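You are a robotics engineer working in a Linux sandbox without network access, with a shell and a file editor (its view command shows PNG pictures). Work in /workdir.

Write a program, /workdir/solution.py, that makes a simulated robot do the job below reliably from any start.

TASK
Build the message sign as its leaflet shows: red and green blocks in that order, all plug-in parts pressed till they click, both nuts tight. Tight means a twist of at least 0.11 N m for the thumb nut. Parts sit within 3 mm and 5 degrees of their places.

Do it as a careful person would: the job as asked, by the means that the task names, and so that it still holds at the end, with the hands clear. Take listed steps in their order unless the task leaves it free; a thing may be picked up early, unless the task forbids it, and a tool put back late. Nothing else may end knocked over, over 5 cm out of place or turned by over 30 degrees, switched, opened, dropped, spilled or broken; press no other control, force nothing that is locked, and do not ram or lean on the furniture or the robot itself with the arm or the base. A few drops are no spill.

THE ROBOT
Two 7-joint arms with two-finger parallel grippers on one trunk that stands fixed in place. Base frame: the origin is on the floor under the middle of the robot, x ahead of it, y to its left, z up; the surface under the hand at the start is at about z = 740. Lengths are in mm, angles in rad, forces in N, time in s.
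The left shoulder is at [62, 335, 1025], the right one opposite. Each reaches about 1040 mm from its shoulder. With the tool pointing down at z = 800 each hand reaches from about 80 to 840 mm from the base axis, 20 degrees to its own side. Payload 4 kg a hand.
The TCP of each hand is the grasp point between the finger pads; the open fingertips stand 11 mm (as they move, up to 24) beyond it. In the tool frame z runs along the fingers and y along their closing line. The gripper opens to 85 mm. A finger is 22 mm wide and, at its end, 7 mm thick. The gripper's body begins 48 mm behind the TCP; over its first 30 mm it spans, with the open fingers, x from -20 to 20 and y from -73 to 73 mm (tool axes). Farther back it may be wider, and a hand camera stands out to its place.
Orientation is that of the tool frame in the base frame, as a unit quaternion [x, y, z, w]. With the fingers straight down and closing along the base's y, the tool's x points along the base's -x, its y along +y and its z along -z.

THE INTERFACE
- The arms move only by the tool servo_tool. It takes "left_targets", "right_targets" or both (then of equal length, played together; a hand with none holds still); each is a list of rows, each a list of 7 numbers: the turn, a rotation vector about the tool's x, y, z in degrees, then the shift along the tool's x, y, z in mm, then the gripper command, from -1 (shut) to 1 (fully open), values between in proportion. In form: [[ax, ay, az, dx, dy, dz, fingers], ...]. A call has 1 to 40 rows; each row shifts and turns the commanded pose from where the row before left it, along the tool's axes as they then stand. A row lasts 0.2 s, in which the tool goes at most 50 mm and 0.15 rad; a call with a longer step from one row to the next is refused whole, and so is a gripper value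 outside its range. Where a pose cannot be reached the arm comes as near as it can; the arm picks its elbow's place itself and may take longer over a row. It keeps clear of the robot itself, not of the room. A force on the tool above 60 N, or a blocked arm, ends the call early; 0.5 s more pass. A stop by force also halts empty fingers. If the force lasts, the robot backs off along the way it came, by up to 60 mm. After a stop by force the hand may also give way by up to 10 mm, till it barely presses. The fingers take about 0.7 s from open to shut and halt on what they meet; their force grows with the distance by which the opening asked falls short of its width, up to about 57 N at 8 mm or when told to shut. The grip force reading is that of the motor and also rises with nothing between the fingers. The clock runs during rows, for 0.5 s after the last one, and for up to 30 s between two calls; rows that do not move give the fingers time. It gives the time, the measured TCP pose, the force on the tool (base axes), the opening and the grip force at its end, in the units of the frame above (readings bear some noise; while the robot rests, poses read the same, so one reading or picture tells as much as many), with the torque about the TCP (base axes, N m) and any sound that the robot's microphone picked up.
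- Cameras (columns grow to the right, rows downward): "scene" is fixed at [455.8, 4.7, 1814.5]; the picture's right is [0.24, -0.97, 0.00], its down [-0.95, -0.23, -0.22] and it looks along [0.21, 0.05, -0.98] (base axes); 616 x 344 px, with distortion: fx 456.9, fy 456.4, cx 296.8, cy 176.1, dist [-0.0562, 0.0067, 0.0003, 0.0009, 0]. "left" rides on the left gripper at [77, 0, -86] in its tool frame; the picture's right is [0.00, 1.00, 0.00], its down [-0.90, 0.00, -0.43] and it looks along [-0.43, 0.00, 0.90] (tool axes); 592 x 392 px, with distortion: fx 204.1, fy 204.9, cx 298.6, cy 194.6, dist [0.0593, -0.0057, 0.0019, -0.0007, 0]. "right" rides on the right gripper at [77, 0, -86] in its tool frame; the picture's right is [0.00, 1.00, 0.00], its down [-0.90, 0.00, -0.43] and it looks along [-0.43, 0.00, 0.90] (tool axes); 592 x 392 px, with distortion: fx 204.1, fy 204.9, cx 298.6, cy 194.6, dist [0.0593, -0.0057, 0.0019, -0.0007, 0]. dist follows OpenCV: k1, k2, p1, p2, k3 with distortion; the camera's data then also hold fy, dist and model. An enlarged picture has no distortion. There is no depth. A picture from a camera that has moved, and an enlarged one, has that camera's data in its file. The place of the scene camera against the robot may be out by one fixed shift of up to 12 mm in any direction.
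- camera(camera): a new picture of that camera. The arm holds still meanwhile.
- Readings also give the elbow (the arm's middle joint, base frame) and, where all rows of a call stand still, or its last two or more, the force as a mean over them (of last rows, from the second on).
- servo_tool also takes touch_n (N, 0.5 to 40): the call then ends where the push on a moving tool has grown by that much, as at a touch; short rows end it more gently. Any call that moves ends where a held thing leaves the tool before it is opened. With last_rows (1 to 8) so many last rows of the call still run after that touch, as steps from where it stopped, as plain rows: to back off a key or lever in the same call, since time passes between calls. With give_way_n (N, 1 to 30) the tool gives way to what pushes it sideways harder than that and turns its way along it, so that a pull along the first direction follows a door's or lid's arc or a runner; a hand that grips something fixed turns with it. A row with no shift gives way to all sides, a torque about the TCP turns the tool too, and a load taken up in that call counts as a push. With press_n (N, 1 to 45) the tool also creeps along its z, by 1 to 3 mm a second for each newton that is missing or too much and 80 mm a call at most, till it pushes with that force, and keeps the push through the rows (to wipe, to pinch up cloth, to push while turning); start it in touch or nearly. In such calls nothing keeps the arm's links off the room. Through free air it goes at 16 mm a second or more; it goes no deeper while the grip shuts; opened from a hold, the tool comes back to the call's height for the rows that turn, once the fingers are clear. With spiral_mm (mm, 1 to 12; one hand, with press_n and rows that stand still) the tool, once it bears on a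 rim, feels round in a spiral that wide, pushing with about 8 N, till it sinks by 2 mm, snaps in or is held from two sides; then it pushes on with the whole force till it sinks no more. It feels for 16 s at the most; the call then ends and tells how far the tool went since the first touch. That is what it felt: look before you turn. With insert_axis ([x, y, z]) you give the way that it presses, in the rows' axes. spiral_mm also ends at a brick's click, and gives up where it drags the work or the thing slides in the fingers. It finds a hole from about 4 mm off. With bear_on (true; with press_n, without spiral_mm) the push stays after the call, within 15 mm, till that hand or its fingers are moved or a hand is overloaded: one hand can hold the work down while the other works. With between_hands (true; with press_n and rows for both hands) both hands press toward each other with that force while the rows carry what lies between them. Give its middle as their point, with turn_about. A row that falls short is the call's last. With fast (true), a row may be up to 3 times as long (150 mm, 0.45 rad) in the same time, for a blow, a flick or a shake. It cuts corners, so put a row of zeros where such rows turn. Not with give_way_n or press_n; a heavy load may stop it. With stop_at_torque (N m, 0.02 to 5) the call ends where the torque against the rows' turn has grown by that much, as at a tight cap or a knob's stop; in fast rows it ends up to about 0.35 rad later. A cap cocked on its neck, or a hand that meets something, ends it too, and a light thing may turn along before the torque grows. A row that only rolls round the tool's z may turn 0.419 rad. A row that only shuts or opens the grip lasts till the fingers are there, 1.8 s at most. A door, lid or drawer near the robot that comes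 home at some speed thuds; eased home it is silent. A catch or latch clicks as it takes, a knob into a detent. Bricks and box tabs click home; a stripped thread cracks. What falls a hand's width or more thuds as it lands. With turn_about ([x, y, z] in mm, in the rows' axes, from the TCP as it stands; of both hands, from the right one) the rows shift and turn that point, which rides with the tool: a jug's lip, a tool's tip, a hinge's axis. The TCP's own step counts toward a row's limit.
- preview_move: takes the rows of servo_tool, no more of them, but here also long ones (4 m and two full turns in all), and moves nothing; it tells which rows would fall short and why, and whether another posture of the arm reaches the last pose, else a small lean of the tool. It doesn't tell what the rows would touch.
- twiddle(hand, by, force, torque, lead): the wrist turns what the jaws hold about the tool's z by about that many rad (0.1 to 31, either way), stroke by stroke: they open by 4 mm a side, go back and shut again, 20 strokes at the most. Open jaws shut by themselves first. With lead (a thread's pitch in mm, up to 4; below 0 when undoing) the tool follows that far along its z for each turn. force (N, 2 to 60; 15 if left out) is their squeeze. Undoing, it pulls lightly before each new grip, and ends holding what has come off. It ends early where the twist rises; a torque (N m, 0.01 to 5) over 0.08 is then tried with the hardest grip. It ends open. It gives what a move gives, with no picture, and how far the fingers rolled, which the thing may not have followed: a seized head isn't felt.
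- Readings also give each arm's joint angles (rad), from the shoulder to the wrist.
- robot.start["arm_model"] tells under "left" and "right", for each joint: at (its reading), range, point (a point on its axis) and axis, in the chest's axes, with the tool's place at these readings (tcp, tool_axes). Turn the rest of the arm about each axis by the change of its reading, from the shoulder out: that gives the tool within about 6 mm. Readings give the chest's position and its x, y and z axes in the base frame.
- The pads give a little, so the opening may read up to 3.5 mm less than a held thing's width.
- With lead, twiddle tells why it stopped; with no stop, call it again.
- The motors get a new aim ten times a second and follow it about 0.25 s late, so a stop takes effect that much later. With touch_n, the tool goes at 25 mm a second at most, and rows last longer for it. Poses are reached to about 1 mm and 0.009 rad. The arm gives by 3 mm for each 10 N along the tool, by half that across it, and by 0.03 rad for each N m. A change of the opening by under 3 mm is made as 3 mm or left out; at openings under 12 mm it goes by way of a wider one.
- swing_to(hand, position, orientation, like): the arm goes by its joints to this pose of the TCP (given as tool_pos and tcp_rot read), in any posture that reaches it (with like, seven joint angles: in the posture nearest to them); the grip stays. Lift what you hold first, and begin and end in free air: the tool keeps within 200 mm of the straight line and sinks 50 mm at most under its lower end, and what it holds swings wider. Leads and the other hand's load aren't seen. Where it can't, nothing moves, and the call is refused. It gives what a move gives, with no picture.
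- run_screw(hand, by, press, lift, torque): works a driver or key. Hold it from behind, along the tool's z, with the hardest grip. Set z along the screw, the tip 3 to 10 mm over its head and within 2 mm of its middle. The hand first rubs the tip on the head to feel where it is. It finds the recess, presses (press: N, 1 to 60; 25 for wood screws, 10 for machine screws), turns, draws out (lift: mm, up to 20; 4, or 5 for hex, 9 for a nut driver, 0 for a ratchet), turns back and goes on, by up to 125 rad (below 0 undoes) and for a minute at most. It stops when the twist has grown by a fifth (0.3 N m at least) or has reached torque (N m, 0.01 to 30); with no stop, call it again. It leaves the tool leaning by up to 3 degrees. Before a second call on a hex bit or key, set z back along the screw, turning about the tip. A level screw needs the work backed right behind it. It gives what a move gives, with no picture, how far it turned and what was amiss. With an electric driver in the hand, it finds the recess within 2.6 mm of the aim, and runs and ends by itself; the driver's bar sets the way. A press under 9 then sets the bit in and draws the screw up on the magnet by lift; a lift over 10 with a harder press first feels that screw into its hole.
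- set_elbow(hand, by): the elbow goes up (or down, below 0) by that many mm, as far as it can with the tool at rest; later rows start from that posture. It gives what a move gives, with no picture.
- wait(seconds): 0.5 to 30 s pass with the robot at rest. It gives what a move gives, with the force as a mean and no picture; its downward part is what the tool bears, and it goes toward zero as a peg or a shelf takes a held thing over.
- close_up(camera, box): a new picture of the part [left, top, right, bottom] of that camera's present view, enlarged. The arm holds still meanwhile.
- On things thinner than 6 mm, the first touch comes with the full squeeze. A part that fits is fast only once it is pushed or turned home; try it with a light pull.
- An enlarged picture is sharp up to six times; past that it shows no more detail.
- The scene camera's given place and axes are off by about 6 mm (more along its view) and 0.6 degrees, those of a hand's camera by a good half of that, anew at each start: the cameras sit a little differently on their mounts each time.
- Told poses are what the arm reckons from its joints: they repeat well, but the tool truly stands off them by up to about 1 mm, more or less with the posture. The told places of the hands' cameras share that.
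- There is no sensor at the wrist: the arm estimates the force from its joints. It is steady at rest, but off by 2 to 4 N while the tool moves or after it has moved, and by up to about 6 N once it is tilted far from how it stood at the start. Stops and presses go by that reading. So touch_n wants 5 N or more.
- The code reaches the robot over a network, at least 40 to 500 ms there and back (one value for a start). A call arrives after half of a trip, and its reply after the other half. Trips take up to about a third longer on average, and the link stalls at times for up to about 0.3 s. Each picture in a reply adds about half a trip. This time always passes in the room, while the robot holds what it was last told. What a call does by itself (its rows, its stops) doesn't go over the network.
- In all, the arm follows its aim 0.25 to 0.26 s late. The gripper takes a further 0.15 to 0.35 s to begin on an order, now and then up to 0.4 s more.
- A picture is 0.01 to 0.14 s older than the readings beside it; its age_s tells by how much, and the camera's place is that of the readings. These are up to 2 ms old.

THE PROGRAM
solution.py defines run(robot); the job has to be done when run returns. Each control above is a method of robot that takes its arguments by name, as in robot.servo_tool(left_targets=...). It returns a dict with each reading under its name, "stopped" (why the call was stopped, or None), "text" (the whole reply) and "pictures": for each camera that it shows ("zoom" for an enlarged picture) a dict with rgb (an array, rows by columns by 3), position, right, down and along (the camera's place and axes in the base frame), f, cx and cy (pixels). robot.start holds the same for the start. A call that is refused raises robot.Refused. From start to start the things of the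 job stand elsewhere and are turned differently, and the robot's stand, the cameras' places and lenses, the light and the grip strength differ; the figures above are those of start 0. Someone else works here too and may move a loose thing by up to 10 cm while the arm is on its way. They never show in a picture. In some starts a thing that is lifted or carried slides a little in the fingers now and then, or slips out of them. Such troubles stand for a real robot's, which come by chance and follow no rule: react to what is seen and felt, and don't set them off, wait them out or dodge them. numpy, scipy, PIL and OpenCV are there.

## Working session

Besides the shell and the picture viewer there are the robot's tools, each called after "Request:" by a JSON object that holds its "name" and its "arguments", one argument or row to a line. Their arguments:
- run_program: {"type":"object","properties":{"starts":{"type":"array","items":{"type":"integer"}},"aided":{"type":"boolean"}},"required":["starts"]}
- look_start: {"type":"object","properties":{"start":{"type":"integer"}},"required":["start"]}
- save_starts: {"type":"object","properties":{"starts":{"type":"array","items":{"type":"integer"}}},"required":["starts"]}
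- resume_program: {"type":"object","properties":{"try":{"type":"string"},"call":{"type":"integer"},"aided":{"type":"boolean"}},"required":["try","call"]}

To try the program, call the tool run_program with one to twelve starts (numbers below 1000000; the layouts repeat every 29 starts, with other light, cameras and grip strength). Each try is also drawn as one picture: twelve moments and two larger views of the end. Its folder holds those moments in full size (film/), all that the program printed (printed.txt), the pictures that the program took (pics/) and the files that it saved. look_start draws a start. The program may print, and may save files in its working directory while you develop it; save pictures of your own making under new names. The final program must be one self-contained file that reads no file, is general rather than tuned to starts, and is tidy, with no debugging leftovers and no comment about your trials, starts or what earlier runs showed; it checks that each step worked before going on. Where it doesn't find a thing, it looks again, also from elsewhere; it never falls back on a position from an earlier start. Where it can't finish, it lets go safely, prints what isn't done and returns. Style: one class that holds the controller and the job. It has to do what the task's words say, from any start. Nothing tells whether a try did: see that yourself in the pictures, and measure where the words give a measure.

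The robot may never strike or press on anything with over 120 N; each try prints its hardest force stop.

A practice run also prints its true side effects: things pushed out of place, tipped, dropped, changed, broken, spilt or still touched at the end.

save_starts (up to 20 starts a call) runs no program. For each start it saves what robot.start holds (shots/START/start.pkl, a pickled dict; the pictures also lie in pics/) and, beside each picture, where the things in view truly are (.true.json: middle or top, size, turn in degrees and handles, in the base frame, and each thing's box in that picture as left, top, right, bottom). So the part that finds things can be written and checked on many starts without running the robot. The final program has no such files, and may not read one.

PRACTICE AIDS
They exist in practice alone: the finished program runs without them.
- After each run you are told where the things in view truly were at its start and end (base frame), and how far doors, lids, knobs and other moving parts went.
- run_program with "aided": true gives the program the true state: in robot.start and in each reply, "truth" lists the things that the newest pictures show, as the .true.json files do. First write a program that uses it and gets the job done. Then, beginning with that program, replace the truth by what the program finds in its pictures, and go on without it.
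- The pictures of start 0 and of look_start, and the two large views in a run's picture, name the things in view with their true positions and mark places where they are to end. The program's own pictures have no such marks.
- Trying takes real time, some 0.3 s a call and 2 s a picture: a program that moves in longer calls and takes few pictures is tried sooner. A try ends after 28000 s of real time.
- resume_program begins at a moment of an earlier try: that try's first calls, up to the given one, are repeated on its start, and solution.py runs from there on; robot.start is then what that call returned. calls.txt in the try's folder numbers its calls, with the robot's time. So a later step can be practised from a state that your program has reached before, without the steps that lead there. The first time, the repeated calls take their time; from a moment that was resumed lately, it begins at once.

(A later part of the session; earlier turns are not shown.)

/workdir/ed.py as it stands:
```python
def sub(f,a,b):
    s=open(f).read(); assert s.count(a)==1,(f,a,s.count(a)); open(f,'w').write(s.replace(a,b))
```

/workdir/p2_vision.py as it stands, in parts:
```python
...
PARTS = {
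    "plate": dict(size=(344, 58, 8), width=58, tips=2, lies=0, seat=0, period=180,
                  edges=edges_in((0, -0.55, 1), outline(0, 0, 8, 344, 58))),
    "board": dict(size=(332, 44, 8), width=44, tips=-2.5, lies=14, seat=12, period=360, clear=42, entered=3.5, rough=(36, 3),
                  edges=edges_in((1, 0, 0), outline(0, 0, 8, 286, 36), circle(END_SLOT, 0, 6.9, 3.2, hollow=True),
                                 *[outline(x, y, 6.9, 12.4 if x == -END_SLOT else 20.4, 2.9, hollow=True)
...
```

```bash
cd /workdir; cat p5_see.py
```

```text
    def scan(self):
        """Views of the whole table from above; each scan is taken from a little elsewhere."""
        x, y = ((625, 0), (570, -60), (610, 50))[self.surveys % 3]
        self.surveys += 1
        views = []
        for hand, yaw, places in (("right", 90, (-450, -280, -110, 20)), ("left", -90, (380, 210, 40))):
            for place in places:
                self.travel(hand, tool_pose((x, place + y, 1000), yaw, leaning(0, 8)))
                views.append(dict(self.shoot(hand, box=(0.12, 0, 0.88, 0.77)), hand=hand))
        return views

    def take_stock(self, views, wanted):
        """Lists the wanted parts that the views show, and notes what else stands on the table."""
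        views = [dict(view, pose=view["told"] @ self.fix[view["hand"]]) for view in views]
        maps = table_maps(views)
        things = [thing for thing in self.things if thing in self.pulled or thing.kind == "rest" and "board" not in wanted]
        taken = footprint("plate", self.sign, 4) if self.built else np.zeros(GRID.shape[:2], bool)
        for kind in ("surround", "plate", "board", "bezel", "window"):
            pose = find_long(kind, views, taken) if kind in wanted else None
            if pose is not None:
                things.append(Thing(kind, pose))
                taken |= footprint(kind, pose, 4)
                if PARTS[kind]["lies"] and not self.nearest("rest", pose, things):
                    things.append(Thing("rest", shifted(pose, -14 * UP)))
        for kind in SMALL:
            likeness = maps[kind] * ~taken
            for place in self.doubtful:
                likeness[np.linalg.norm(GRID[..., :2] - place, axis=2) < 25] *= 0.5
            for place, _ in zip(peaks(likeness), range(wanted.count(kind) or kind == "holder")):
                things.append(Thing(kind, level(*place, TABLE)))
                if PARTS[kind]["period"]:
                    above = min(views, key=lambda view: np.linalg.norm(view["pose"][:2, 3] - place))
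                    things[-1].pose = search(OUTLINES[kind], [above], things[-1].pose, (14, 14), range(0, 180, 6), 1.0)[0]
                taken |= np.linalg.norm(GRID[..., :2] - place, axis=2) < SMALL[kind][0] + 4
        known = morph(taken, cv2.MORPH_DILATE, 11)
        for thing in things:
            known |= footprint(thing.kind, thing.pose, 14)
        self.things, self.unknown = things, unknown_things(maps, known)
        self.plate = next((thing for thing in things if thing.kind == "plate"), self.plate)
        print('stock',[(t.kind,*t.pose[:2,3].round().astype(int).tolist(),round(yaw_of(t.pose))) for t in things]) #DBG
        return maps

    @staticmethod
    def nearest(kind, pose, things):
        near = [thing for thing in things if thing.kind == kind and distance(thing.pose, pose) < 60]
        return min(near, key=lambda thing: distance(thing.pose, pose), default=None)

    def read_leaflet(self, maps):
        """The order of the blocks, read from the leaflet that stands behind the parts."""
        back = self.unknown[self.unknown[:, 2] > TABLE + 15]
        paper = back[at_cells(maps["paper"], back) > 0.5]
        middle = np.median(paper[:, 1]) if len(paper) else 0.0
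        foot = back[np.abs(back[:, 1] - middle) < 120, 0].min(initial=1000)
        for aside, span in ((-50, 340), (60, 300), (-140, 280), (0, 420)):
            hand = "left" if middle + aside > 0 else "right"
            point = np.array((foot + 40, middle + aside, TABLE + 45))
            self.travel(hand, self.viewpoint(hand, point, span, 180, 8, leaning(0, 55)))
            view = self.shoot(hand, box=(0.18, 0, 0.82, 0.62))
            order = read_strip(view, view["f"] / span)
            if order:
                return order
        raise Trouble("the leaflet could not be read")

    def is_free(self, hand, pose, cloud):
        surveyed = GRID[0, 0, 1] + 75 < pose[1, 3] < GRID[0, -1, 1] - 75
        return surveyed and self.reaches(hand, pose) and clearance(cloud, pose, hand_boxes(85)) > 15

    def calibration_poses(self, hand, block):
        """Poses that show a block from all sides, leaning more where they are out of reach."""
        top, cloud, poses = block.pose[:3, 3] + 14 * UP, self.cloud(), []
        ahead = self.outward(hand, top)
        for roll, span, tilt, lean in CALIBRATION:
            options = [self.viewpoint(hand, top, span, 180 + ahead + roll, tilt, leaning(ahead, lean + more))
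                       for more in (0, 8, 16, 24)]
            poses += [pose for pose in options if self.is_free(hand, pose, cloud)][:1]
        return poses

    def calibration_cost(self, hand, block):
        """Low for a block that can be seen from many sides and lies at a middling reach."""
        slack = self.slack(hand, block.pose @ grasp_of(block.kind))
        return abs(slack - 170) / 500 - len(self.calibration_poses(hand, block))

    def calibrate(self, hand, block):
        """Finds how the camera sits on its hand from views of one block from all sides."""
        part, views, marks, guess = PARTS[block.kind], [], [], block.pose
        dots = around((0, 0, 14), 17)
        for pose in self.calibration_poses(hand, block):
            self.travel(hand, pose)
            view = self.shoot(hand, around(guess[:3, 3] + 14 * UP, 38))
            rough, _ = search(part, [view], guess, (18, 18), np.arange(0, 90, 3), 0.5)
            rough = level(*rough[:3, 3], yaw_of(guess) + wrap(yaw_of(rough) - yaw_of(guess), 90))
            pose, agree, _ = fit(part, [view], rough, (3, 3, 3, 2, 2, 3), spans=(1.0, 0.6, 0.4))
            if agree > 0.7:
                guess = guess if views else level(*pose[:2, 3], TABLE, yaw_of(pose))
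                views.append(view)
                marks.append(project(view, apply(pose, dots)))
        if len(views) < 6:
            print('calib few',len(views)) #DBG
            return False

        def misses(x):
            fix, place = frame(x[:3], turn(x[3:6])), level(x[6], x[7], TABLE, x[8])
            return np.concatenate([(project(dict(view, pose=view["told"] @ fix), apply(place, dots)) - mark).ravel()
                                   * distance(view["told"], place) / view["f"]
                                   for view, mark in zip(views, marks)] + [x[:3] / 30, x[3:6] / 4])

        best = least_squares(misses, [0] * 6 + [*guess[:2, 3], yaw_of(guess)], loss="soft_l1", f_scale=0.3)
        print('calib',hand,len(views),best.x.round(2),np.abs(best.fun).max().round(2),best.fun.std().round(2)) #DBG
        if np.percentile(np.abs(best.fun), 90) > 0.8:
            return False
        self.fix[hand] = frame(best.x[:3], turn(best.x[3:6]))
        return True

    def viewpoints(self, kind, pose, span, best_slant):
        """Free poses from which a part shows well, each from another side. A block is seen across a corner."""
        top, cloud, options = pose[:3, 3] + PARTS[kind]["size"][2] * UP, self.cloud(), []
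        block = kind in BLOCKS
        for hand in HANDS:
            ahead = self.outward(hand, top)
            for lean, roll, tilt in product((0, 15, 30, 45), range(-120, 121, 15), (15, 34) if block else (15,)):
                tool = self.viewpoint(hand, top, span, 180 + ahead + roll, tilt, leaning(ahead, lean))
                eye = (tool @ self.mount[hand])[:3, 3] - top
                side = np.degrees(np.arctan2(eye[1], eye[0]))
                slant = np.degrees(np.arccos(eye[2] / np.linalg.norm(eye)))
                cost = abs(slant - best_slant) + lean / 8 + abs(roll) / 30 + distance(tool, self.aim[hand]) / 60
                if block:
                    cost += abs(wrap(side - yaw_of(pose) - 45, 90))
                if is_long(kind):
                    cost += abs(wrap(180 + ahead + roll - yaw_of(pose) - 90, 180)) / 2
                options.append((cost, side, hand, tool))
        used = []
        for _, side, hand, tool in sorted(options, key=lambda option: option[0]):
            if len(used) < 3 and all(abs(wrap(side - other)) > 50 for other in used) and self.is_free(hand, tool, cloud):
                used.append(side)
                yield hand, tool

    def inspect(self, thing):
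        """Looks closely at a part where it was last seen, and corrects its pose."""
        kind = thing.kind
        for hand, tool in self.viewpoints(kind, thing.pose, 270 if is_long(kind) else 185, 36 if kind in BLOCKS else 12):
            self.travel(hand, tool, 85)
            view = self.shoot(hand, apply(thing.pose, corners(kind, 32)))
            pose, shows = locate(kind, view, thing.pose, 24, 6 if is_long(kind) else PARTS[kind]["period"] / 2)
            if shows > PARTS[kind].get("shows", SHOWS):
                thing.pose = pose
                if kind == "board" and locate(kind, view, pose @ spin(180), 3, 0)[1] > shows + 0.03:
                    thing.pose = pose @ spin(180)
                if kind not in BLOCKS:
                    return
                labelled = by_label(view, pose)
                if labelled is not None:
                    thing.pose = labelled
                    return
        self.doubtful.append(thing.pose[:2, 3])
        if kind in SMALL:
            self.fallen = thing
        raise Trouble(f"the {NAMES[kind]} is not where it was seen")

    def find_fallen(self, kind, spot):
        """Looks from three sides for a part that has fallen near a spot. Returns it as it lies, or None."""
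        spot, views = level(*spot[:2, 3], TABLE, yaw_of(spot)), []
        for hand, tool in self.viewpoints(kind, spot, 320 if is_long(kind) else 250, 22):
            self.travel(hand, tool, 85)
            views.append(self.shoot(hand, apply(spot, corners(kind, 85))))
        others = [thing.pose for thing in self.things if thing.kind == kind]
        others += [self.seat(kind, x) for built, x in self.built if built == kind]

        def allowed(places):
            gaps = [np.linalg.norm(places[..., :2] - other[:2, 3], axis=2) for other in others]
            return np.min(gaps, 0, initial=99) > PARTS[kind]["size"][0] / 2

        if len(views) < 2:
            return None
        found = [(kind, *locate_askew(kind, views, spot, 75, allowed))]
        if kind == "buzzer":
            found += [("toppled", *locate("toppled", view, spot, 75, 180)) for view in views]
        kind, pose, shows = max(found, key=lambda match: match[2])
        print('  FALLEN',kind,round(shows,2),pose[:3,3].round(1),round(yaw_of(pose),1),(pose[2,:2]*57.3).round(1),'spot',spot[:2,3].round()) #DBG
        if lies_level(kind, pose, 0):
            pose = level(*pose[:2, 3], TABLE, yaw_of(pose))
        return Thing(kind, pose) if shows > SHOWS else None

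    def sign_model(self):
        """The edges that the sign shows as it now stands."""
        kinds = [kind for kind, _ in self.built]
        top = next((kind for kind in ("bezel", "surround", "board") if kind in kinds), "plate")
        part = PARTS[top]
        edges = edges_in((1, 0, -1), outline(0, 0, 24, 344, 58, 24)) if top == "surround" else part["edges"]
        edges = edges + part["seat"] * np.eye(9)[2]
        for kind, x in self.built:
            if top == "board" and not is_long(kind):
                own = PARTS[kind]["edges"][::7] + (x, 0, PARTS[kind]["seat"], *[0] * 6)
                edges = np.vstack([edges[np.abs(edges[:, 0] - x) > PARTS[kind]["size"][0] / 2], own])
        return dict(part, edges=edges, size=(*part["size"][:2], part["seat"] + part["size"][2]))

    def refit_sign(self, view):
        """Corrects the sign's pose from a view, and tells whether it was there."""
        boxes = [body(kind, shifted(self.seat(kind, x), -UP)) for kind, x in self.built if not is_long(kind)]
        guess, views = level(*self.sign[:2, 3], TABLE, yaw_of(self.sign)), [dict(view, boxes=view["boxes"] + boxes)]
        near = fit(self.sign_model(), views, guess, (2, 2, 0.3, 0.1, 0.1, 0.3))
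        far = fit(self.sign_model(), views, guess, (5, 5, 0.3, 0.1, 0.1, 1), spans=(5, 2.5, 1, 0.5))
        sign, agree, left = far if far[1] > near[1] + 0.1 else near
        print('  sign',round(agree,2),sign[:3,3].round(2),round(yaw_of(sign),2),left[:3].round(2)) #DBG
        if agree > 0.5:
            self.sign = sign
        return agree > 0.5

    def find_sign(self, hand):
        """Looks for the sign all round the place where it was."""
        kind = next((kind for kind in ("bezel", "surround") if (kind, 0) in self.built), "plate")
        outer = dict(PARTS[kind], edges=PARTS[kind]["edges"][:len(outline(0, 0, 0, 344, 58))])
        last = level(*self.sign[:2, 3], TABLE, yaw_of(self.sign))
        for aside in (0, 60, -60):
            spot = self.viewpoint(hand, last[:3, 3] + (0, aside, 0), 330, 180, 0, leaning(0, 15))
            self.travel(hand, self.raised(hand, spot, 0))
            view = self.shoot(hand, apply(last, corners("plate", 130)))
            pose, shows = locate(kind, view, shifted(last, UP * PARTS[kind]["seat"]), 115, 20, outer)
            self.sign = level(*pose[:2, 3], TABLE, yaw_of(pose))
            if shows > 0.3 and self.refit_sign(view):
                return
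        self.sign = last
        raise Trouble("the sign is not where it was")

    def note_hold(self, hand):
        """Measures how a part sits in the fingers while it still lies on the table, where its height is known."""
        kind, guess = self.held[hand].kind, self.measured(hand) @ self.hold[hand]
        view = self.shoot(hand, apply(guess, corners(kind, 12)))
        guess = view["tool"] @ self.hold[hand]
        pose, agree, _ = fit(PARTS[kind], [view], guess, (1.5, 0.5, 0.1, 0.2, 0.2, 0.5 if PARTS[kind]["period"] else 0.01))
        ch=np.linalg.inv(guess) @ pose; print('  taken',round(agree,2),ch[:3,3].round(2),turn_of(ch[:3,:3]).round(2)) #DBG
        if agree > 0.4:
            self.hold[hand] = np.linalg.inv(view["tool"]) @ pose
        self.taken = self.hold[hand]

    def sight(self, hand, x):
        """Measures in one picture how far the part has slid in the fingers and where the sign stands."""
        kind = self.held[hand].kind
        part, pose = PARTS[kind], self.measured(hand) @ self.hold[hand]
        goal = corners("plate", 8) if is_long(kind) else around((x, 0, 18), 60)
        view = self.shoot(hand, np.vstack([apply(pose, corners(kind, 12)), apply(self.sign, goal)]))
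        doubt = (1, 0.5, 1, 0.5, 1, 0.4) if is_long(kind) else (0.2, 0.3, 2, 0.5, 0.7, 0.5 if part["period"] else 0.01)
        guess = view["tool"] @ self.taken
        fits = [(slid, *fit(part, [view], shifted(guess, -slid * UP), doubt)) for slid in (0, 3, 6, 9)]
        _, pose, agree, _ = max(fits, key=lambda found: found[2] - found[0] / 100)
        ch=np.linalg.inv(guess) @ pose; print('  held',round(agree,2),ch[:3,3].round(2),turn_of(ch[:3,:3]).round(2),[round(f[2],2) for f in fits]) #DBG
        if agree < (0.75 if kind in BLOCKS else 0.4):
            raise Trouble(f"the {NAMES[kind]} has shifted in the fingers")
        self.hold[hand] = np.linalg.inv(view["tool"]) @ pose
        found = self.refit_sign(dict(view, boxes=view["boxes"] + [body(kind, pose)]))
        if found and kind == "nut":
            self.sign = shifted(self.sign, stud_offset(view, self.seat(kind, x)[:3, 3]))
        return found

    def check(self, hand, kind, x, turned):
        """Makes sure in a picture that a part sits in its place. A long part lies level at the height of its seat
        only with both studs through it, and so it also shows where the sign now stands."""
        yaw = 180 if is_long(kind) else yaw_and_lean(self.aim[hand])[0]
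        for attempt, (span, tilt) in enumerate(((170, 25), (200, 10), (150, 32))):
            if attempt and not is_long(kind):
                self.find_sign(hand)
            seat = self.seat(kind, x)
            spot = self.viewpoint(hand, seat[:3, 3], span + 80 * is_long(kind), yaw, tilt, leaning(0, 15 * is_long(kind)))
            self.travel(hand, self.raised(hand, spot, 0), 85)
            view = self.shoot(hand, apply(seat, corners(kind, 30)))
            if attempt and is_long(kind):
                seat = locate(kind, view, seat, 14, 5)[0]
            pose, agree, _ = fit(PARTS[kind], [view], seat, (2, 2, 2, 1, 1, 2), spans=(3, 2, 1, 0.5))
            miss = np.linalg.inv(seat) @ pose
            if is_long(kind):
                along = PARTS[kind]["edges"][:, 0]
                agree = min(agreement(PARTS[kind], [view], pose, end * along > 125) for end in (-1, 1))
            print('  CHECK',kind,round(agree,2),miss[:3,3].round(2),turn_of(miss[:3,:3]).round(2)) #DBG
            if agree > 0.5 and np.linalg.norm(miss[:3, 3]) < 3:
                if is_long(kind):
                    self.sign = level(*pose[:2, 3], TABLE, yaw_of(pose))
                return
        if is_long(kind):
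            self.fallen = Thing(kind, self.seat(kind, x, turned))
        raise Trouble(f"the {NAMES[kind]} does not show in its place")
```

```bash
cd /workdir; cat p6_job.py
```

```text
    def pick(self, thing, grasp):
        """Takes a part up, after a last look at it from the hand."""
        kind, hand, tool = thing.kind, grasp.hand, spin(grasp.yaw) @ grasp.tool
        hover = thing.pose @ tool @ frame((0, 0, -130 if is_long(kind) else -65))
        self.travel(hand, self.raised(hand, hover, 0), grasp.opening)
        if lies_level(kind, thing.pose, PARTS[kind]["lies"]):
            pose, shows = locate(kind, self.shoot(hand, apply(thing.pose, corners(kind, 20))), thing.pose, 8, 3)
            if shows < SHOWS:
                raise Trouble(f"the {NAMES[kind]} is no longer there")
            thing.pose = self.homes[kind] = pose
        goal = thing.pose @ tool
        self.move(hand, self.raised(hand, goal, goal[2, 3] + 22))
        self.move(hand, goal, step=5, touch_n=10)
        actual = np.linalg.inv(thing.pose @ spin(grasp.yaw)) @ self.measured(hand)
        print('pick',kind,hand,round(grasp.merit,1),round(lean_of(tool)),(actual-grasp.tool)[:3,3].round(1),self.now['stopped']) #DBG
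        arrived = distance(actual, grasp.tool) < 3 and angle(actual, grasp.tool) < 4
        if not (arrived and -4.5 < self.grip(hand, 0) - grasp.width < 2):
            print('  gap',self.now[hand+'_finger_gap']) #DBG
            self.let_go(hand, grasp.opening)
            raise Trouble(f"the fingers missed the {NAMES[kind]}")
        self.things.remove(thing)
        self.held[hand], self.grasp, self.gap = thing, grasp, self.now[hand + "_finger_gap"]
        self.hold[hand] = np.linalg.inv(frame(actual[:3, 3] * (1, 0, 1), grasp.tool[:3, :3]))
        self.note_hold(hand)
        self.move(hand, self.raised(hand, goal, goal[2, 3] + 22), step=12)

    def carry(self, hand, pose):
        """Takes the held part to a pose, and makes sure that it is still held."""
        self.travel(hand, pose @ np.linalg.inv(self.hold[hand]))
        if abs(self.now[hand + "_finger_gap"] - self.gap) > 3:
            self.lose(hand)

    def let_go(self, hand, opening):
        self.grip(hand, opening)
        self.held.pop(hand, None)
        self.rise(hand, self.aim[hand][2, 3] + 30)

    def put_down(self, place, new=True):
        """Sets the held part down, with its gripped sides as in the place given. At a new place it has to come to
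        lie on the table itself."""
        hand = self.grasp.hand
        thing, goal = self.held[hand], place @ np.linalg.inv(self.hold[hand])
        self.carry(hand, shifted(place, 25 * UP))
        for push in (5, 8):
            self.move(hand, shifted(goal, -6 * UP), step=3, touch_n=push)
            landed = (self.measured(hand) - goal)[2, 3] < 3.5 and angle(self.measured(hand), goal) < 2
            print('  put',thing.kind,(self.measured(hand) - goal)[2, 3].round(1),round(angle(self.measured(hand), goal),1)) #DBG
            if landed:
                break
        if new and not landed:
            raise Trouble(f"something lies where the {NAMES[thing.kind]} is to go")
        self.move(hand, shifted(self.aim[hand], UP))
        thing.pose = place @ spin(-self.grasp.yaw)
        self.things.append(thing)
        self.let_go(hand, self.gap + 10)

    def shift(self, thing, suits):
        """Sets a small part down at a place that suits, and a long one where it was taken from."""
        if lies_level(thing.kind, thing.pose, PARTS[thing.kind]["lies"]):
            self.inspect(thing)
        plan = self.plan_return(thing) if is_long(thing.kind) else self.plan_shift(thing, suits)
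        if not plan:
            raise Trouble(f"the {NAMES[thing.kind]} cannot be taken where it lies")
        grasp, place = plan
        self.pick(thing, grasp)
        if thing.kind == "holder":
            self.borrowed = self.borrowed or (grasp, thing.pose)
        self.put_down(place)

    def retrieve(self):
        """Finds the part that has fallen and, unless it lies as it should, lays it so. A buzzer on its side is first
        moved to where the hand can lean as far as it takes to stand it up."""
        self.things = [thing for thing in self.things if thing is not self.fallen]
        thing = self.find_fallen(self.fallen.kind.replace("toppled", "buzzer"), self.fallen.pose)
        if not thing:
            return
        self.things.append(thing)
        self.fallen, ways = thing, rough_grasps("buzzer")
        if thing.kind == "toppled":
            self.shift(thing, lambda pose, cloud: any(self.best_grasp(hand, pose @ TOPPLED, ways, cloud) for hand in HANDS))
            self.inspect(thing)
            thing.kind, thing.pose = "buzzer", thing.pose @ TOPPLED
        if not lies_level(thing.kind, thing.pose, PARTS[thing.kind]["lies"]):
            self.shift(thing, lambda pose, cloud: True)

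    def with_room(self, planner, *without):
        """The planner's plan, for which small parts are moved out of its way if there is none without that."""
        small = [thing for thing in self.things if thing.kind in SMALL and (thing.kind != "holder" or self.built)]
        plan = planner(self.cloud(*without))
        if not plan:
            plan = planner(self.cloud(*without, *small))
            if not plan:
                raise Trouble("there is no room to work")

            def room(kind, pose):
                return min([clearance(apply(pose, TOPS[kind]), *step) for step in plan[-1]], default=30)

            for thing in small:
                if room(thing.kind, thing.pose) < 8:
                    self.shift(thing, lambda pose, _: room(thing.kind, pose) > 25)
        return plan

    def drag(self, rest, hand, tool, path):
        """Slides a rest over the table through some poses by the end of a rail."""
        self.travel(hand, rest.pose @ tool @ frame((0, 0, -110)), 24)
        view = self.shoot(hand, apply(rest.pose, corners("rest", 25)))
        view["boxes"] += [body(thing.kind, thing.pose) for thing in self.things if PARTS[thing.kind]["lies"]]
        pose, shows = locate("rest", view, rest.pose, 14, 6)
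        if shows < 0.3:
            raise Trouble("the rest is no longer there")
        rest.pose = pose
        self.move(hand, pose @ tool @ frame((0, 0, -25)))
        arrived = self.move(hand, pose @ tool, step=4, touch_n=8)
        print('drag',hand,arrived,(self.measured(hand)-pose@tool)[:3,3].round(1)) #DBG
        gripped = distance(self.measured(hand), pose @ tool) < 3 and 5 < self.grip(hand, 0) < 13
        if gripped:
            self.move(hand, *(corner @ tool for corner in path), step=4, touch_n=15)
            print('   ',self.now['stopped'],self.now[hand+'_finger_gap'],self.now[hand+'_ft_force']) #DBG
            moved = self.measured(hand) @ np.linalg.inv(tool)
            rest.pose = level(*moved[:2, 3], TABLE, yaw_of(moved))
        self.grip(hand, 24)
        self.move(hand, self.aim[hand] @ frame((0, 0, -30)))
        if not gripped:
            raise Trouble("the fingers missed the rest")

    def pull_nearer(self, thing):
        rest, self.pulled_for = self.nearest("rest", thing.pose, self.things), thing.kind
        if not rest:
            raise Trouble(f"the {NAMES[thing.kind]} is out of reach")
        hand, tool, path, _ = self.with_room(lambda cloud: self.plan_pull(thing, rest, cloud), thing, rest)
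        self.pulled.setdefault(rest, (hand, tool, path[1::-1]))
        on_rest = np.linalg.inv(rest.pose) @ thing.pose
        self.drag(rest, hand, tool, path[1:])
        thing.pose = rest.pose @ on_rest

    def tidy(self):
        """Brings back a rest that was pulled nearer, and the holder if it was in the way of that."""
        for rest, (hand, tool, path) in list(self.pulled.items()):
            if distance(rest.pose, path[-1]) > 25 or self.borrowed:
                self.drag(rest, hand, tool, path)
            del self.pulled[rest]
        if self.borrowed:
            (grasp, home), holder = self.borrowed, self.choose("holder")
            self.inspect(holder)
            holder.pose = level(*holder.pose[:3, 3], yaw_of(home) + wrap(yaw_of(holder.pose) - yaw_of(home), 90))
            self.pick(holder, grasp)
            self.put_down(home @ spin(grasp.yaw))
            self.borrowed = None

    def choose(self, kind, rank=lambda thing: 0):
        thing = max((thing for thing in self.things if thing.kind == kind), key=rank, default=None)
        if not thing:
            raise Trouble(f"no {NAMES[kind]} is in sight")
        return thing

    def fetch(self, kind, x):
        """Takes up a part for a seat, having brought it nearer if need be. Returns the hand and the part's turn."""

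        def plan(thing):
            return self.plan_direct(kind, thing.pose, x, self.cloud(thing))

        def rank(thing):
            return (plan(thing) or [0])[0] - abs(thing.pose[1, 3] - self.seat(kind, x)[1, 3]) / 100

        for _ in range(4):
            thing = self.choose(kind, rank)
            if is_long(kind) or plan(thing):
                self.inspect(thing)
            if plan(thing):
                _, grasp, turned = plan(thing)
                self.pick(thing, grasp)
                return grasp.hand, turned
            if is_long(kind):
                self.pull_nearer(thing)
            else:
                self.shift(thing, lambda pose, cloud: self.plan_direct(kind, pose, x, cloud))
        raise Trouble(f"the {NAMES[kind]} cannot be brought within reach")

    def lower(self, hand, x, turned, aside):
        """Lines the held part up over its seat and lowers it. Tells whether it has entered."""
        kind = self.held[hand].kind
        clear = PARTS[kind]["clear"]
        hover = (-20, 0, 42) if kind != "nut" else (-30, 0, 25)
        if is_long(kind):
            hover = (0, 78 * np.sign(np.sin(np.radians(yaw_of(self.sign) + turned))), clear + 8)
        self.carry(hand, self.seat(kind, x, turned) @ frame(hover))
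        if not self.sight(hand, x):
            self.find_sign(hand)
            return False
        home = self.seat(kind, x) @ level(*aside, 0, turned) @ np.linalg.inv(self.hold[hand])
        home = shifted(home @ self.hold[hand] @ level(*TEST.pop(0)) @ np.linalg.inv(self.hold[hand]),0) if TEST and is_long(kind) else home #DBG
        self.move(hand, shifted(home, (clear + 14) * UP))
        self.settle(hand, shifted(home, clear * UP))
        return self.slide_on(hand, home) if is_long(kind) else self.feel_in(hand, home)

    def slide_on(self, hand, home):
        """Lowers a long part over both studs. Where it sticks, it is swayed about its lower end and along its
        length, and pushed on."""
        kind = self.held[hand].kind
        entered = PARTS[kind]["entered"]
        for push, sway in ((9, 0.7), (16, 1.2), (16, 0.7), (16, 0)):
            self.move(hand, shifted(home, (entered - 2.5) * UP), step=3, touch_n=push, in_touch=True)
            holes = apply(self.measured(hand) @ self.hold[hand], [(-STUD, 0, 0), (STUD, 0, 0)])
            heights = holes[:, 2] - self.seat(kind, 0)[2, 3]
            print('lower',kind,hand,(self.measured(hand)-home)[:3,3].round(2),bool(self.now['stopped']),False,'ends',heights.round(1),np.round(self.now[hand+'_torque'],2),self.now[hand+'_ft_force']) #DBG
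            if (self.measured(hand) - home)[2, 3] < entered and heights.max() < entered + 3.5:
                return True
            if sway:
                pivot = level(*holes[heights.argmin()], yaw_of(self.sign))
                lever = np.linalg.inv(pivot) @ shifted(self.aim[hand], -2.5 * UP)
                path = np.array(((0, 0), (0, 1), (3, 0), (0, -1), (-3, 0), (0, 1), (0, 0))) * sway
                self.move(hand, *(pivot @ level(along, 0, 0, yaw) @ lever for along, yaw in path), step=0.6, in_touch=True)
        return False

    def feel_in(self, hand, home):
        """Lowers a small part into its opening; if it stops on the rim, it feels for the opening in a spiral."""
        entered = PARTS[self.held[hand].kind]["entered"]
        self.move(hand, shifted(home, -UP), step=3, touch_n=6)
        for spirals in range(3):
            if spirals:
                self.move(hand, rest=3, press_n=8, spiral_mm=2.5)
            print('lower',self.held[hand].kind,hand,(self.measured(hand)-home)[:3,3].round(2),bool(self.now['stopped']),'snap' in self.heard, self.now['stopped'] if spirals else '') #DBG
            if (self.measured(hand) - home)[2, 3] < entered + 0.6 * spirals or "snap" in self.heard:
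                return True
        return False

    def lay_plate(self):
        self.inspect(self.choose("plate"))
        grasp, place, _ = self.with_room(self.plan_plate, self.plate)
        if grasp:
            self.pick(self.plate, grasp)
            self.put_down(place @ spin(grasp.yaw))
            self.inspect(self.plate)
        self.things.remove(self.plate)
        self.sign = self.plate.pose

    def press_home(self, hand):
        """Presses the held part harder and harder till it clicks, then eases off. Tells whether it clicked.
        The arm bends askew under load, so the aim yields to the sideways force to keep the push straight."""
        clicked, start = "snap" in self.heard, self.aim[hand]
        for force in (12, 22, 33, 45, 45, None, None, None):
            if clicked or not force and self.now["stopped"]:
                break
            straight = shifted(self.aim[hand], np.multiply(self.now[hand + "_ft_force"], (GIVE, GIVE, 0)))
            if force:
                self.move(hand, straight, rest=5, press_n=force)
            else:
                self.move(hand, shifted(straight, -2.5 * UP), rest=3, in_touch=True)
            clicked = "snap" in self.heard
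            print('  press',force,clicked,self.now[hand+'_ft_force'][2],self.now[hand+'_ft_force'][:2],(self.measured(hand)-start)[:3,3].round(1)) #DBG
        self.move(hand, shifted(start, (self.aim[hand] - start)[2, 3] * UP), rest=5, press_n=2)
        return clicked or "snap" in self.heard

    def tighten(self, hand):
        """Starts the held nut on its thread under a light push, then turns it down till the twist has risen to a
        safe margin above tight. Tells whether it has."""
        nut, tool = self.aim[hand] @ self.hold[hand], np.linalg.inv(self.hold[hand])
        self.move(hand, *(nut @ spin(-yaw) @ tool for yaw in range(30, 151, 30)), press_n=5)
        print('  thread',(self.measured(hand) @ self.hold[hand])[2,3].round(2)-780,self.now[hand+'_ft_force'],notes(self.heard)) #DBG
        for _ in range(5):
            self.now = self.robot.twiddle(hand=hand, by=31, lead=PITCH, torque=TWIST)
            self.aim[hand] = self.measured(hand)
            self.touched.update(HANDS)
            print('  tw',self.measured(hand)[:3,3],self.now[hand+'_ft_force'],notes(self.now['text'])[1:]) #DBG
            if "nothing" in self.now["text"] or "torque asked for" in self.now["text"]:
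                break
        return "torque asked for" in self.now["text"]

    def install(self, kind, x):
        """Fits a part: a long one over the studs, a nut on its stud, and any other into the board."""
        hand, turned = self.fetch(kind, x)
        away = np.array((-0.3 * (kind in BLOCKS), 0))
        for aside in away + RETRIES:
            if self.lower(hand, x, turned, aside) and (kind not in PLUG_IN or self.press_home(hand)):
                break
            self.move(hand, shifted(self.aim[hand], 15 * UP), step=4)
        else:
            raise Trouble(f"the {NAMES[kind]} does not go in")
        loose = kind == "nut" and not self.tighten(hand)
        self.let_go(hand, PARTS[kind]["width"] + 10)
        if loose:
            raise Trouble("the thumb nut does not get tight")
        if kind not in PLUG_IN:
            self.check(hand, kind, x, turned)

    def empty_hands(self):
        """Puts a part that is still held back where it was taken from."""
        for hand, thing in list(self.held.items()):
            self.gap = self.grip(hand, 0)
            if self.gap < 3:
                self.let_go(hand, 85)
            else:
                self.put_down(thing.pose @ spin(self.grasp.yaw), new=False)

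    def prepare(self):
        """Surveys the table, reads the leaflet, lists the steps of the build and calibrates both cameras."""
        for hand in ("right", "left"):
            self.park(hand)
        views = self.scan()
        order = self.read_leaflet(self.take_stock(views, [*NAMES]))
        print("Blocks from left to right:", ", ".join(order))
        self.steps = [("plate", 0), ("board", 0), *zip(order, SLOTS), ("buzzer", END_SLOT), ("card", -END_SLOT),
                      ("surround", 0), ("window", 0), ("bezel", 0), ("nut", STUD), ("nut", -STUD)]
        self.take_stock(views, self.wanted())
        for hand in ("right", "left"):
            blocks = sorted((thing for thing in self.things if thing.kind in BLOCKS),
                            key=lambda block: self.calibration_cost(hand, block))
            if not any(self.calibrate(hand, block) for block in blocks[:4]):
                raise Trouble(f"the {hand} camera could not be calibrated")
        self.take_stock(views, self.wanted())

    def wanted(self):
        return [kind for kind, _ in self.steps[len(self.built):]]

    def next_step(self):
        kind, x = self.steps[len(self.built)]
        self.snapshot(self.steps[len(self.built):]) #DBG
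        if kind == "plate":
            self.lay_plate()
        else:
            if self.pulled_for != kind:
                self.tidy()
            self.install(kind, x)
        self.built.append((kind, x))

    def look_again(self):
        self.empty_hands()
        if self.fallen:
            self.persist(self.retrieve, self.empty_hands, 3)
            self.empty_hands()
        self.fallen = None
        self.take_stock(self.scan(), self.wanted())

    def persist(self, action, remedy=None, attempts=6):
        """Tries an action a few times, with a remedy after each trouble. Tells whether it worked."""
        for attempt in range(attempts):
            try:
                if attempt and remedy:
                    remedy()
                action()
                return True
            except (Trouble, self.robot.Refused) as trouble:
                print(f"Trouble: {trouble}.")
        return False

    def run(self):
        working = self.persist(self.prepare)
        while working and self.wanted():
            working = self.persist(self.next_step, self.look_again)
        self.persist(self.empty_hands)
        for hand in HANDS:
            self.park(hand)
        undone = ", ".join(NAMES[kind] for kind in self.wanted()) or "the whole sign"
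        print("The sign is built." if working else f"Stopped. Not fitted: {undone}.")

    def snapshot(self, left): #DBG
        import pickle; print('== step',left[0][0],round(left[0][1]),'t',round(self.now['clock']),'call',self.robot.count) #DBG
        pickle.dump(({k:v for k,v in self.__dict__.items() if k not in('fallen','prepare','borrowed','grasp','robot','now','things','plate','pulled','held')},[(t.kind,t.pose,self.pulled.get(t)) for t in self.things],self.plate.pose,left),open(f'state_{self.robot.count}.pkl','wb')) #DBG


import builtins #DBG
def print(*a,**k): #DBG
    with open('log.txt','a') as f: builtins.print(*a,**k,file=f) #DBG
    if str(a[0]).startswith(('Trouble','Stopped','The sign','SHORT','refused')): builtins.print(*a,**k) #DBG
class Counted: #DBG
    def __init__(s,r): s.r=r; s.count=0 #DBG
    def __getattr__(s,k): #DBG
        v=getattr(s.r,k) #DBG
        if k in('start','Refused'): return v #DBG
        def f(**a): s.count+=1; r=v(**a); s.truth=r.get('truth') or getattr(s.r,'truth',None); return r #DBG
        return f #DBG
def run(robot):
    np.set_printoptions(suppress=True,precision=2,linewidth=170); robot=Counted(robot) #DBG
    if RESUME: return resume(robot) #DBG
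    Job(robot).run()
RESUME=None;TEST=[] #DBG
def resume(robot): #DBG
    import pickle,base64; d,things,plate,left=pickle.loads(base64.b64decode(RESUME)); j=Job.__new__(Job); j.__dict__.update(d); j.robot=robot; j.now=robot.start; j.held={}; j.pulled={}; j.homes={}; j.fallen=None; j.borrowed=None; j.pulled_for=None #DBG
    j.things=[Thing(k,p) for k,p,_ in things]; j.pulled={t:q[2] for t,q in zip(j.things,things) if q[2]}; j.plate=next((t for t in j.things if t.kind=='plate'),Thing('plate',plate)) #DBG
    j.steps=j.built+left[:STEPS]; j.prepare=lambda: None; j.run() #DBG
```

```bash
cd /workdir; sed -n '/INJECT/,$p' runs/052_start111/log.txt | cut -c1-230 | head -70; echo ======; sed -n '/INJECT/,$p' runs/052_start113/log.txt | cut -c1-230 | head -70; ls runs/052_start111 runs/052_start113
```

```text
INJECT board 4
Trouble: the driver board slipped.
   rough -1.0 [548.  67. 754.] 0 [0.07 0.08 0.09 0.09 0.08 0.07 0.07 0.07 0.1  0.09 0.1  0.1  0.1  0.09]
   rough -1.0 [548.  67. 754.] 0 [0.09 0.07 0.09 0.09 0.07 0.09 0.08 0.1  0.11 0.09 0.1  0.1  0.08 0.09]
   rough -1.0 [548.  67. 754.] 0 [0.09 0.08 0.08 0.09 0.08 0.09 0.08 0.09 0.1  0.1  0.11 0.07 0.1  0.08]
  FALLEN board 0.11 [543.9  71.  768.2] 0.0 [ 1.4 -0.1] spot [548.  67.]
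  TRUTH [([542.0, 120.0, 761.0], [332.0, 44.0, 8.0])] found mid None
stock [('surround', 536, -131, 92), ('board', 542, 122, 93), ('rest', 542, 122, 93), ('bezel', 776, -164, 90), ('rest', 776, -164, 90), ('window', 816, 234, 102), ('rest', 816, 234, 102), ('red', 638, -243, 6), ('red', 700, 257, 1
== step board 0 t 218 call 99
  locate board 0.74 0.55 [540.5 115.6 754. ] 91.54
  locate board 0.63 0.49 [540.7 115.6 754. ] -88.35
  locate board 0.72 0.63 [540.4 120.5 754. ] 92.42
pick board left 9.3 0 [-0.1  0.5 -0.5] None
  gap 36.0
Trouble: the fingers missed the driver board.
stock [('surround', 539, -134, 92), ('board', 542, 119, 93), ('rest', 542, 119, 93), ('bezel', 776, -166, 90), ('rest', 776, -166, 90), ('window', 816, 234, 102), ('rest', 816, 234, 102), ('red', 676, 408, 54), ('red', 700, 257, 1
== step board 0 t 275 call 127
  locate board 0.75 0.53 [540.1 115.3 754. ] 92.19
  locate board 0.64 0.48 [540.3 115.3 754. ] -87.68
  locate board 0.71 0.6 [540.1 120.3 754. ] 93.51
pick board left 9.3 0 [ 0.2 -0.1  0.1] None
  gap 36.0
Trouble: the fingers missed the driver board.
stock [('surround', 539, -134, 92), ('board', 539, 119, 92), ('rest', 539, 119, 92), ('bezel', 776, -166, 90), ('rest', 776, -166, 90), ('window', 816, 234, 101), ('rest', 816, 234, 101), ('red', 700, 257, 18), ('red', 638, -243, 
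== step board 0 t 330 call 155
  locate board 0.74 0.54 [540.3 115.3 754. ] 92.25
  locate board 0.63 0.49 [540.3 115.3 754. ] -87.76
  locate board 0.71 0.61 [539.6 120.2 754. ] 92.74
pick board left 9.3 0 [-0.1 -0.3 -0.5] None
  gap 36.0
Trouble: the fingers missed the driver board.
stock [('surround', 536, -131, 92), ('board', 539, 122, 93), ('rest', 539, 122, 93), ('bezel', 776, -164, 90), ('rest', 776, -164, 90), ('window', 816, 234, 102), ('rest', 816, 234, 102), ('red', 638, -243, 6), ('red', 700, 257, 1
== step board 0 t 382 call 183
  locate board 0.73 0.53 [538.8 115.6 754. ] 92.95
  locate board 0.64 0.5 [538.9 115.6 754. ] -86.96
  locate board 0.72 0.66 [538.5 120.6 754. ] 93.68
pick board left 9.3 0 [-0.2 -0.  -0.1] None
  gap 36.0
Trouble: the fingers missed the driver board.
stock [('surround', 539, -134, 92), ('board', 539, 119, 93), ('rest', 539, 119, 93), ('bezel', 776, -164, 90), ('rest', 776, -164, 90), ('window', 816, 234, 102), ('rest', 816, 234, 102), ('red', 676, 408, 54), ('red', 699, 257, 1
== step board 0 t 438 call 211
  locate board 0.77 0.57 [539.4 115.1 754. ] 92.75
  locate board 0.65 0.49 [539.6 115.1 754. ] -87.13
  locate board 0.71 0.6 [539.5 120.3 754. ] 94.07
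pick board left 9.3 0 [ 0.2 -0.3  0.1] None
  gap 36.0
Trouble: the fingers missed the driver board.
Stopped. Not fitted: driver board, green block, red block, red block, green block, red block, red block, buzzer, controller card, surround, window, bezel, thumb nut, thumb nut.
======
INJECT plate 2
Trouble: the back plate slipped.
   rough -1.0 [665.  94. 754.] 0 [0.25 0.26 0.18 0.16 0.15 0.15 0.09 0.1  0.04 0.06 0.1  0.11 0.15 0.09]
   rough -1.0 [665.  94. 754.] 0 [0.17 0.23 0.18 0.15 0.16 0.1  0.04 0.07 0.1  0.11 0.07 0.07 0.07 0.08]
   rough -1.0 [665.  94. 754.] 0 [0.2  0.24 0.26 0.12 0.14 0.09 0.07 0.07 0.08 0.06 0.07 0.06 0.06 0.06]
  FALLEN plate 0.26 [661.6  94.1 738.1] 2.0 [ 1.9 -3.3] spot [665.  94.]
  TRUTH [([682.0, 69.0, 764.0], [344.0, 58.0, 48.0])] found mid None
stock [('surround', 559, -114, 86), ('plate', 682, 69, 90), ('board', 586, 266, 87), ('rest', 586, 266, 87), ('bezel', 842, -164, 94), ('rest', 842, -164, 94), ('window', 846, 249, 94), ('rest', 846, 249, 94), ('red', 717, 393, 0)
== step plate 0 t 200 call 97
  locate plate 0.74 0.97 [680.9  69.4 739.8] 90.67
  locate plate 0.78 1.0 [680.7  69.  740. ] 90.68
pick plate left 9.3 0 [-0.5 -0.  -0.2] None
  taken 1.0 [ 0.06  0.05 -0.  ] [0.   0.01 0.08]
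  put plate 0.2 0.2
  locate plate 0.76 0.97 [660.2  84.8 739.8] 83.68
== step board 0 t 244 call 117
  locate board 0.87 0.98 [585.8 267.3 753.8] 86.89
  locate board 0.79 0.9 [585.8 267.3 753.8] -93.11
  locate board 0.87 0.98 [585.9 267.2 754.3] 86.9
pick board left 9.5 0 [ 0.4 -0.7  0.4] None
  taken 0.89 [1.24 0.12 0.  ] [-0.   -0.   -0.15]
INJECT board 4
Trouble: the driver board slipped.
   rough -1.0 [582.  93. 754.] 0 [0.17 0.16 0.16 0.17 0.16 0.15 0.17 0.17 0.17 0.17 0.17 0.17 0.16 0.15]
   rough -1.0 [582.  93. 754.] 0 [0.15 0.16 0.17 0.17 0.15 0.16 0.16 0.17 0.16 0.18 0.17 0.16 0.15 0.16]
   rough -1.0 [582.  93. 754.] 0 [0.13 0.13 0.14 0.17 0.16 0.15 0.16 0.16 0.16 0.19 0.17 0.15 0.17 0.17]
  FALLEN board 0.19 [576.8  96.5 770. ] 0.7 [0.9 3.6] spot [582.  93.]
  TRUTH [([580.0, 112.0, 763.0], [332.0, 44.0, 8.0])] found mid None
stock [('surround', 559, -114, 86), ('board', 579, 114, 81), ('rest', 579, 114, 81), ('bezel', 842, -161, 94), ('rest', 842, -161, 94), ('window', 846, 249, 94), ('rest', 846, 249, 94), ('red', 716, 393, 0), ('red', 692, 321, 0), 
== step board 0 t 316 call 157
  locate board 0.72 0.58 [577.1 108.5 754. ] 80.28
  locate board 0.62 0.31 [577.6 111.3 754. ] -99.77
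  locate board 0.7 0.6 [578.6 112.5 754. ] 81.49
pick board left 9.4 0 [-0.2 -0.1  0.3] None
  taken 0.74 [ 0.48  0.05 -0.  ] [-0.    0.    0.04]
  held 0.75 [-0.03  0.1  -0.23] [-0.01  0.36  0.03] [0.75, 0.73, 0.65, 0.52]
  sign 1.0 [659.78  84.9  739.99] 83.72 [0.25 0.56 0.3 ]
lower board left [ 0.82 -0.22 30.25] True False ends [28.8 30.8] [-0.15 -0.19 -0.09] [-0.9, 1.0, -1.5]
lower board left [-0.88 -0.12 28.85] True False ends [28.3 29. ] [-0.43  0.31 -0.16] [0.0, 1.7, 2.0]
lower board left [-0.08 -0.82 28.75] True False ends [28. 29.] [-0.17  0.04  0.02] [-0.7, 1.5, 1.8]
lower board left [ 0.32 -0.82 28.95] True False ends [28.5 29.1] [-0.34  0.2  -0.04] [0.4, 1.4, 1.0]
Trouble: the driver board slipped.
   rough -1.0 [582.  94. 754.] 0 [0.15 0.15 0.15 0.16 0.17 0.17 0.17 0.18 0.17 0.18 0.18 0.14 0.15 0.17]
   rough -1.0 [582.  94. 754.] 0 [0.15 0.16 0.15 0.16 0.16 0.16 0.17 0.18 0.16 0.17 0.17 0.15 0.16 0.18]
   rough -1.0 [582.  94. 754.] 0 [0.16 0.18 0.15 0.16 0.16 0.16 0.17 0.16 0.17 0.18 0.19 0.17 0.16 0.15]
  FALLEN board 0.19 [578.8  85.5 777.1] -0.1 [ 0.  -0.4] spot [582.  94.]
  TRUTH [([572.0, 93.0, 765.0], [332.0, 44.0, 8.0])] found mid None
stock [('surround', 559, -114, 86), ('board', 572, 94, 72), ('rest', 572, 94, 72), ('bezel', 842, -164, 94), ('rest', 842, -164, 94), ('window', 846, 249, 94), ('rest', 846, 249, 94), ('red', 692, 321, 0), ('red', 716, 393, 0), ('
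== step board 0 t 444 call 213
  locate board 0.72 0.52 [569.7  91.1 754. ] 72.14
  locate board 0.65 0.31 [569.8  94.2 754. ] -108.45
  locate board 0.68 0.58 [571.2  94.  754. ] 72.75
pick board left 9.4 0 [-0.2 -0.4 -0.5] None
  taken 0.7 [ 0.74  0.04 -0.  ] [-0.    0.01  0.08]
  held 0.78 [-0.13  0.09 -3.17] [-0.01  0.28  0.12] [0.73, 0.78, 0.67, 0.6]
  sign 1.0 [659.77  85.58 740.  ] 83.7 [0.29 0.54 0.3 ]
lower board left [-0.42 -0.07 36.58] True False ends [34.8 37.3] [0.18 0.17 0.18] [1.1, 0.3, 0.5]
lower board left [ 0.58  0.23 33.68] True False ends [32.9 34. ] [0.15 0.16 0.27] [0.6, 1.2, 1.3]
lower board left [ 0.68 -1.27 26.88] True False ends [25.7 27.3] [0.06 0.08 0.17] [0.0, -1.4, 0.7]
lower board left [-0.32 -1.07 26.48] True False ends [26.4 26.5] [ 0.01 -0.04 -0.02] [-1.4, -1.1, 1.7]
Trouble: the driver board slipped.
   rough -1.0 [582.  94. 754.] 0 [0.14 0.15 0.15 0.18 0.15 0.16 0.14 0.17 0.14 0.17 0.17 0.17 0.16 0.17]
   rough -1.0 [582.  94. 754.] 0 [0.13 0.15 0.15 0.14 0.17 0.16 0.16 0.16 0.17 0.17 0.19 0.16 0.17 0.15]
   rough -1.0 [582.  94. 754.] 0 [0.14 0.16 0.14 0.16 0.15 0.15 0.16 0.17 0.17 0.17 0.18 0.16 0.16 0.17]
  FALLEN board 0.19 [578.3  97.7 775.3] 0.4 [-0.  -0.9] spot [582.  94.]
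  TRUTH [([549.0, 99.0, 753.0], [332.0, 44.0, 8.0])] found mid None
stock [('surround', 559, -114, 86), ('board', 834, -131, 94), ('rest', 834, -131, 94), ('bezel', 846, 249, 94), ('rest', 846, 249, 94), ('window', 464, -394, 90), ('rest', 464, -394, 90), ('red', 692, 321, 0), ('red', 717, 393, 0)
== step board 0 t 579 call 269
  locate board 0.27 0.38 [ 841.1 -122.   754. ] 94.33
  locate board 0.28 0.35 [ 840.5 -125.2  754. ] 94.13
runs/052_start111:
calls.txt
fall_75.pkl
film
film.png
log.txt
pics
printed.txt
solution.py
state_127.pkl
state_155.pkl
state_183.pkl
state_211.pkl
state_62.pkl
state_64.pkl
state_99.pkl

runs/052_start113:
calls.txt
fall_128.pkl
fall_187.pkl
fall_243.pkl
fall_73.pkl
film
film.png
log.txt
pics
printed.txt
solution.py
state_117.pkl
state_157.pkl
state_213.pkl
state_269.pkl
state_293.pkl
state_317.pkl
state_62.pkl
state_97.pkl
```

```bash
cd /workdir; cat px; cat ed.py; cat build.sh; cat tmp/stat.py; python3 - <<'E'
from ed import sub
sub('p5_see.py',"return np.min(gaps, 0, initial=99) > PARTS[kind][\"size\"][0] / 2","return np.min(gaps, 0, initial=np.inf) > PARTS[kind][\"size\"][0] / 2")
E
cat vv.py
```

```text
#!/bin/bash
cd /workdir; PYTHONPATH=/workdir:$PYTHONPATH python3 "$@"
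def sub(f,a,b):
    s=open(f).read(); assert s.count(a)==1,(f,a,s.count(a)); open(f,'w').write(s.replace(a,b))
#!/bin/bash
# build.sh [state.pkl [steps]]
cat p1_geom.py p2_vision.py p2b_survey.py p3_arm.py p4_plan.py p5_see.py p6_job.py > solution.py
if [ -n "$1" ]; then echo "RESUME='$(base64 -w0 $1)';STEPS=${2:-99} #DBG" >> solution.py; fi
python3 -m py_compile solution.py
import re,glob,sys,collections
L=collections.defaultdict(list)
for f in sorted(sum((glob.glob(f'runs/{p}*/log.txt') for p in sys.argv[1:]),[])):
    t=open(f).read()
    for st in t.split('== step ')[1:]:
        kind=st.split()[0]; kind='block' if kind in('red','green') else kind
        lows=re.findall(r'lower \w+ (\w+) (?:\[[^\]]*\] )?\[([^\]]*)\] (\w+) (\w+)',st)
        pr=re.findall(r'press (\w+) (\w+) ([-\d.]+)',st)
        if lows: L[kind].append((f.split('/')[1],[round(float(l[1].split()[2]),1) for l in lows],len(pr),[l[2][0] for l in lows]))
for k,v in L.items():
    print(k,len(v),'multi',sum(len(x[1])>1 for x in v))
    if k in('block','card','buzzer'):
        b=collections.defaultdict(list)
        for r,h,n,s in v: b[round(h[-1]*2)/2].append(n)
        for h in sorted(b): print('    h',h,dict(collections.Counter(b[h])))
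    print('   ',[(r[4:].replace('start',''),h) for r,h,n,s in v if len(h)>1])
    if k in('board','surround','window','bezel'): print('    last',sorted(h[-1] for r,h,n,s in v))
import sys,pickle; sys.path.insert(0,'/workdir')
exec(open('/workdir/off.py').read())
from pic import pics
I=np.linalg.inv
class Run:
    def __init__(s,r):
        s.r='runs/'+r; s.P=pics(s.r); s.d=pickle.load(open(sorted(glob.glob(s.r+'/state_*.pkl'))[0],'rb'))[0]
    def ks(s,a,b): return [k for k in sorted(s.P) if a<=k<=b]
    def V(s,k,hand,gap=85):
        v=view(s.P[k],s.d['fix'][hand]); v['tool']=v['told']@I(s.d['mount'][hand]); v['boxes']=[(v['tool']@frame(m),np.add(h,1.)) for m,h in hand_boxes(gap)[:-1]]; return v
```

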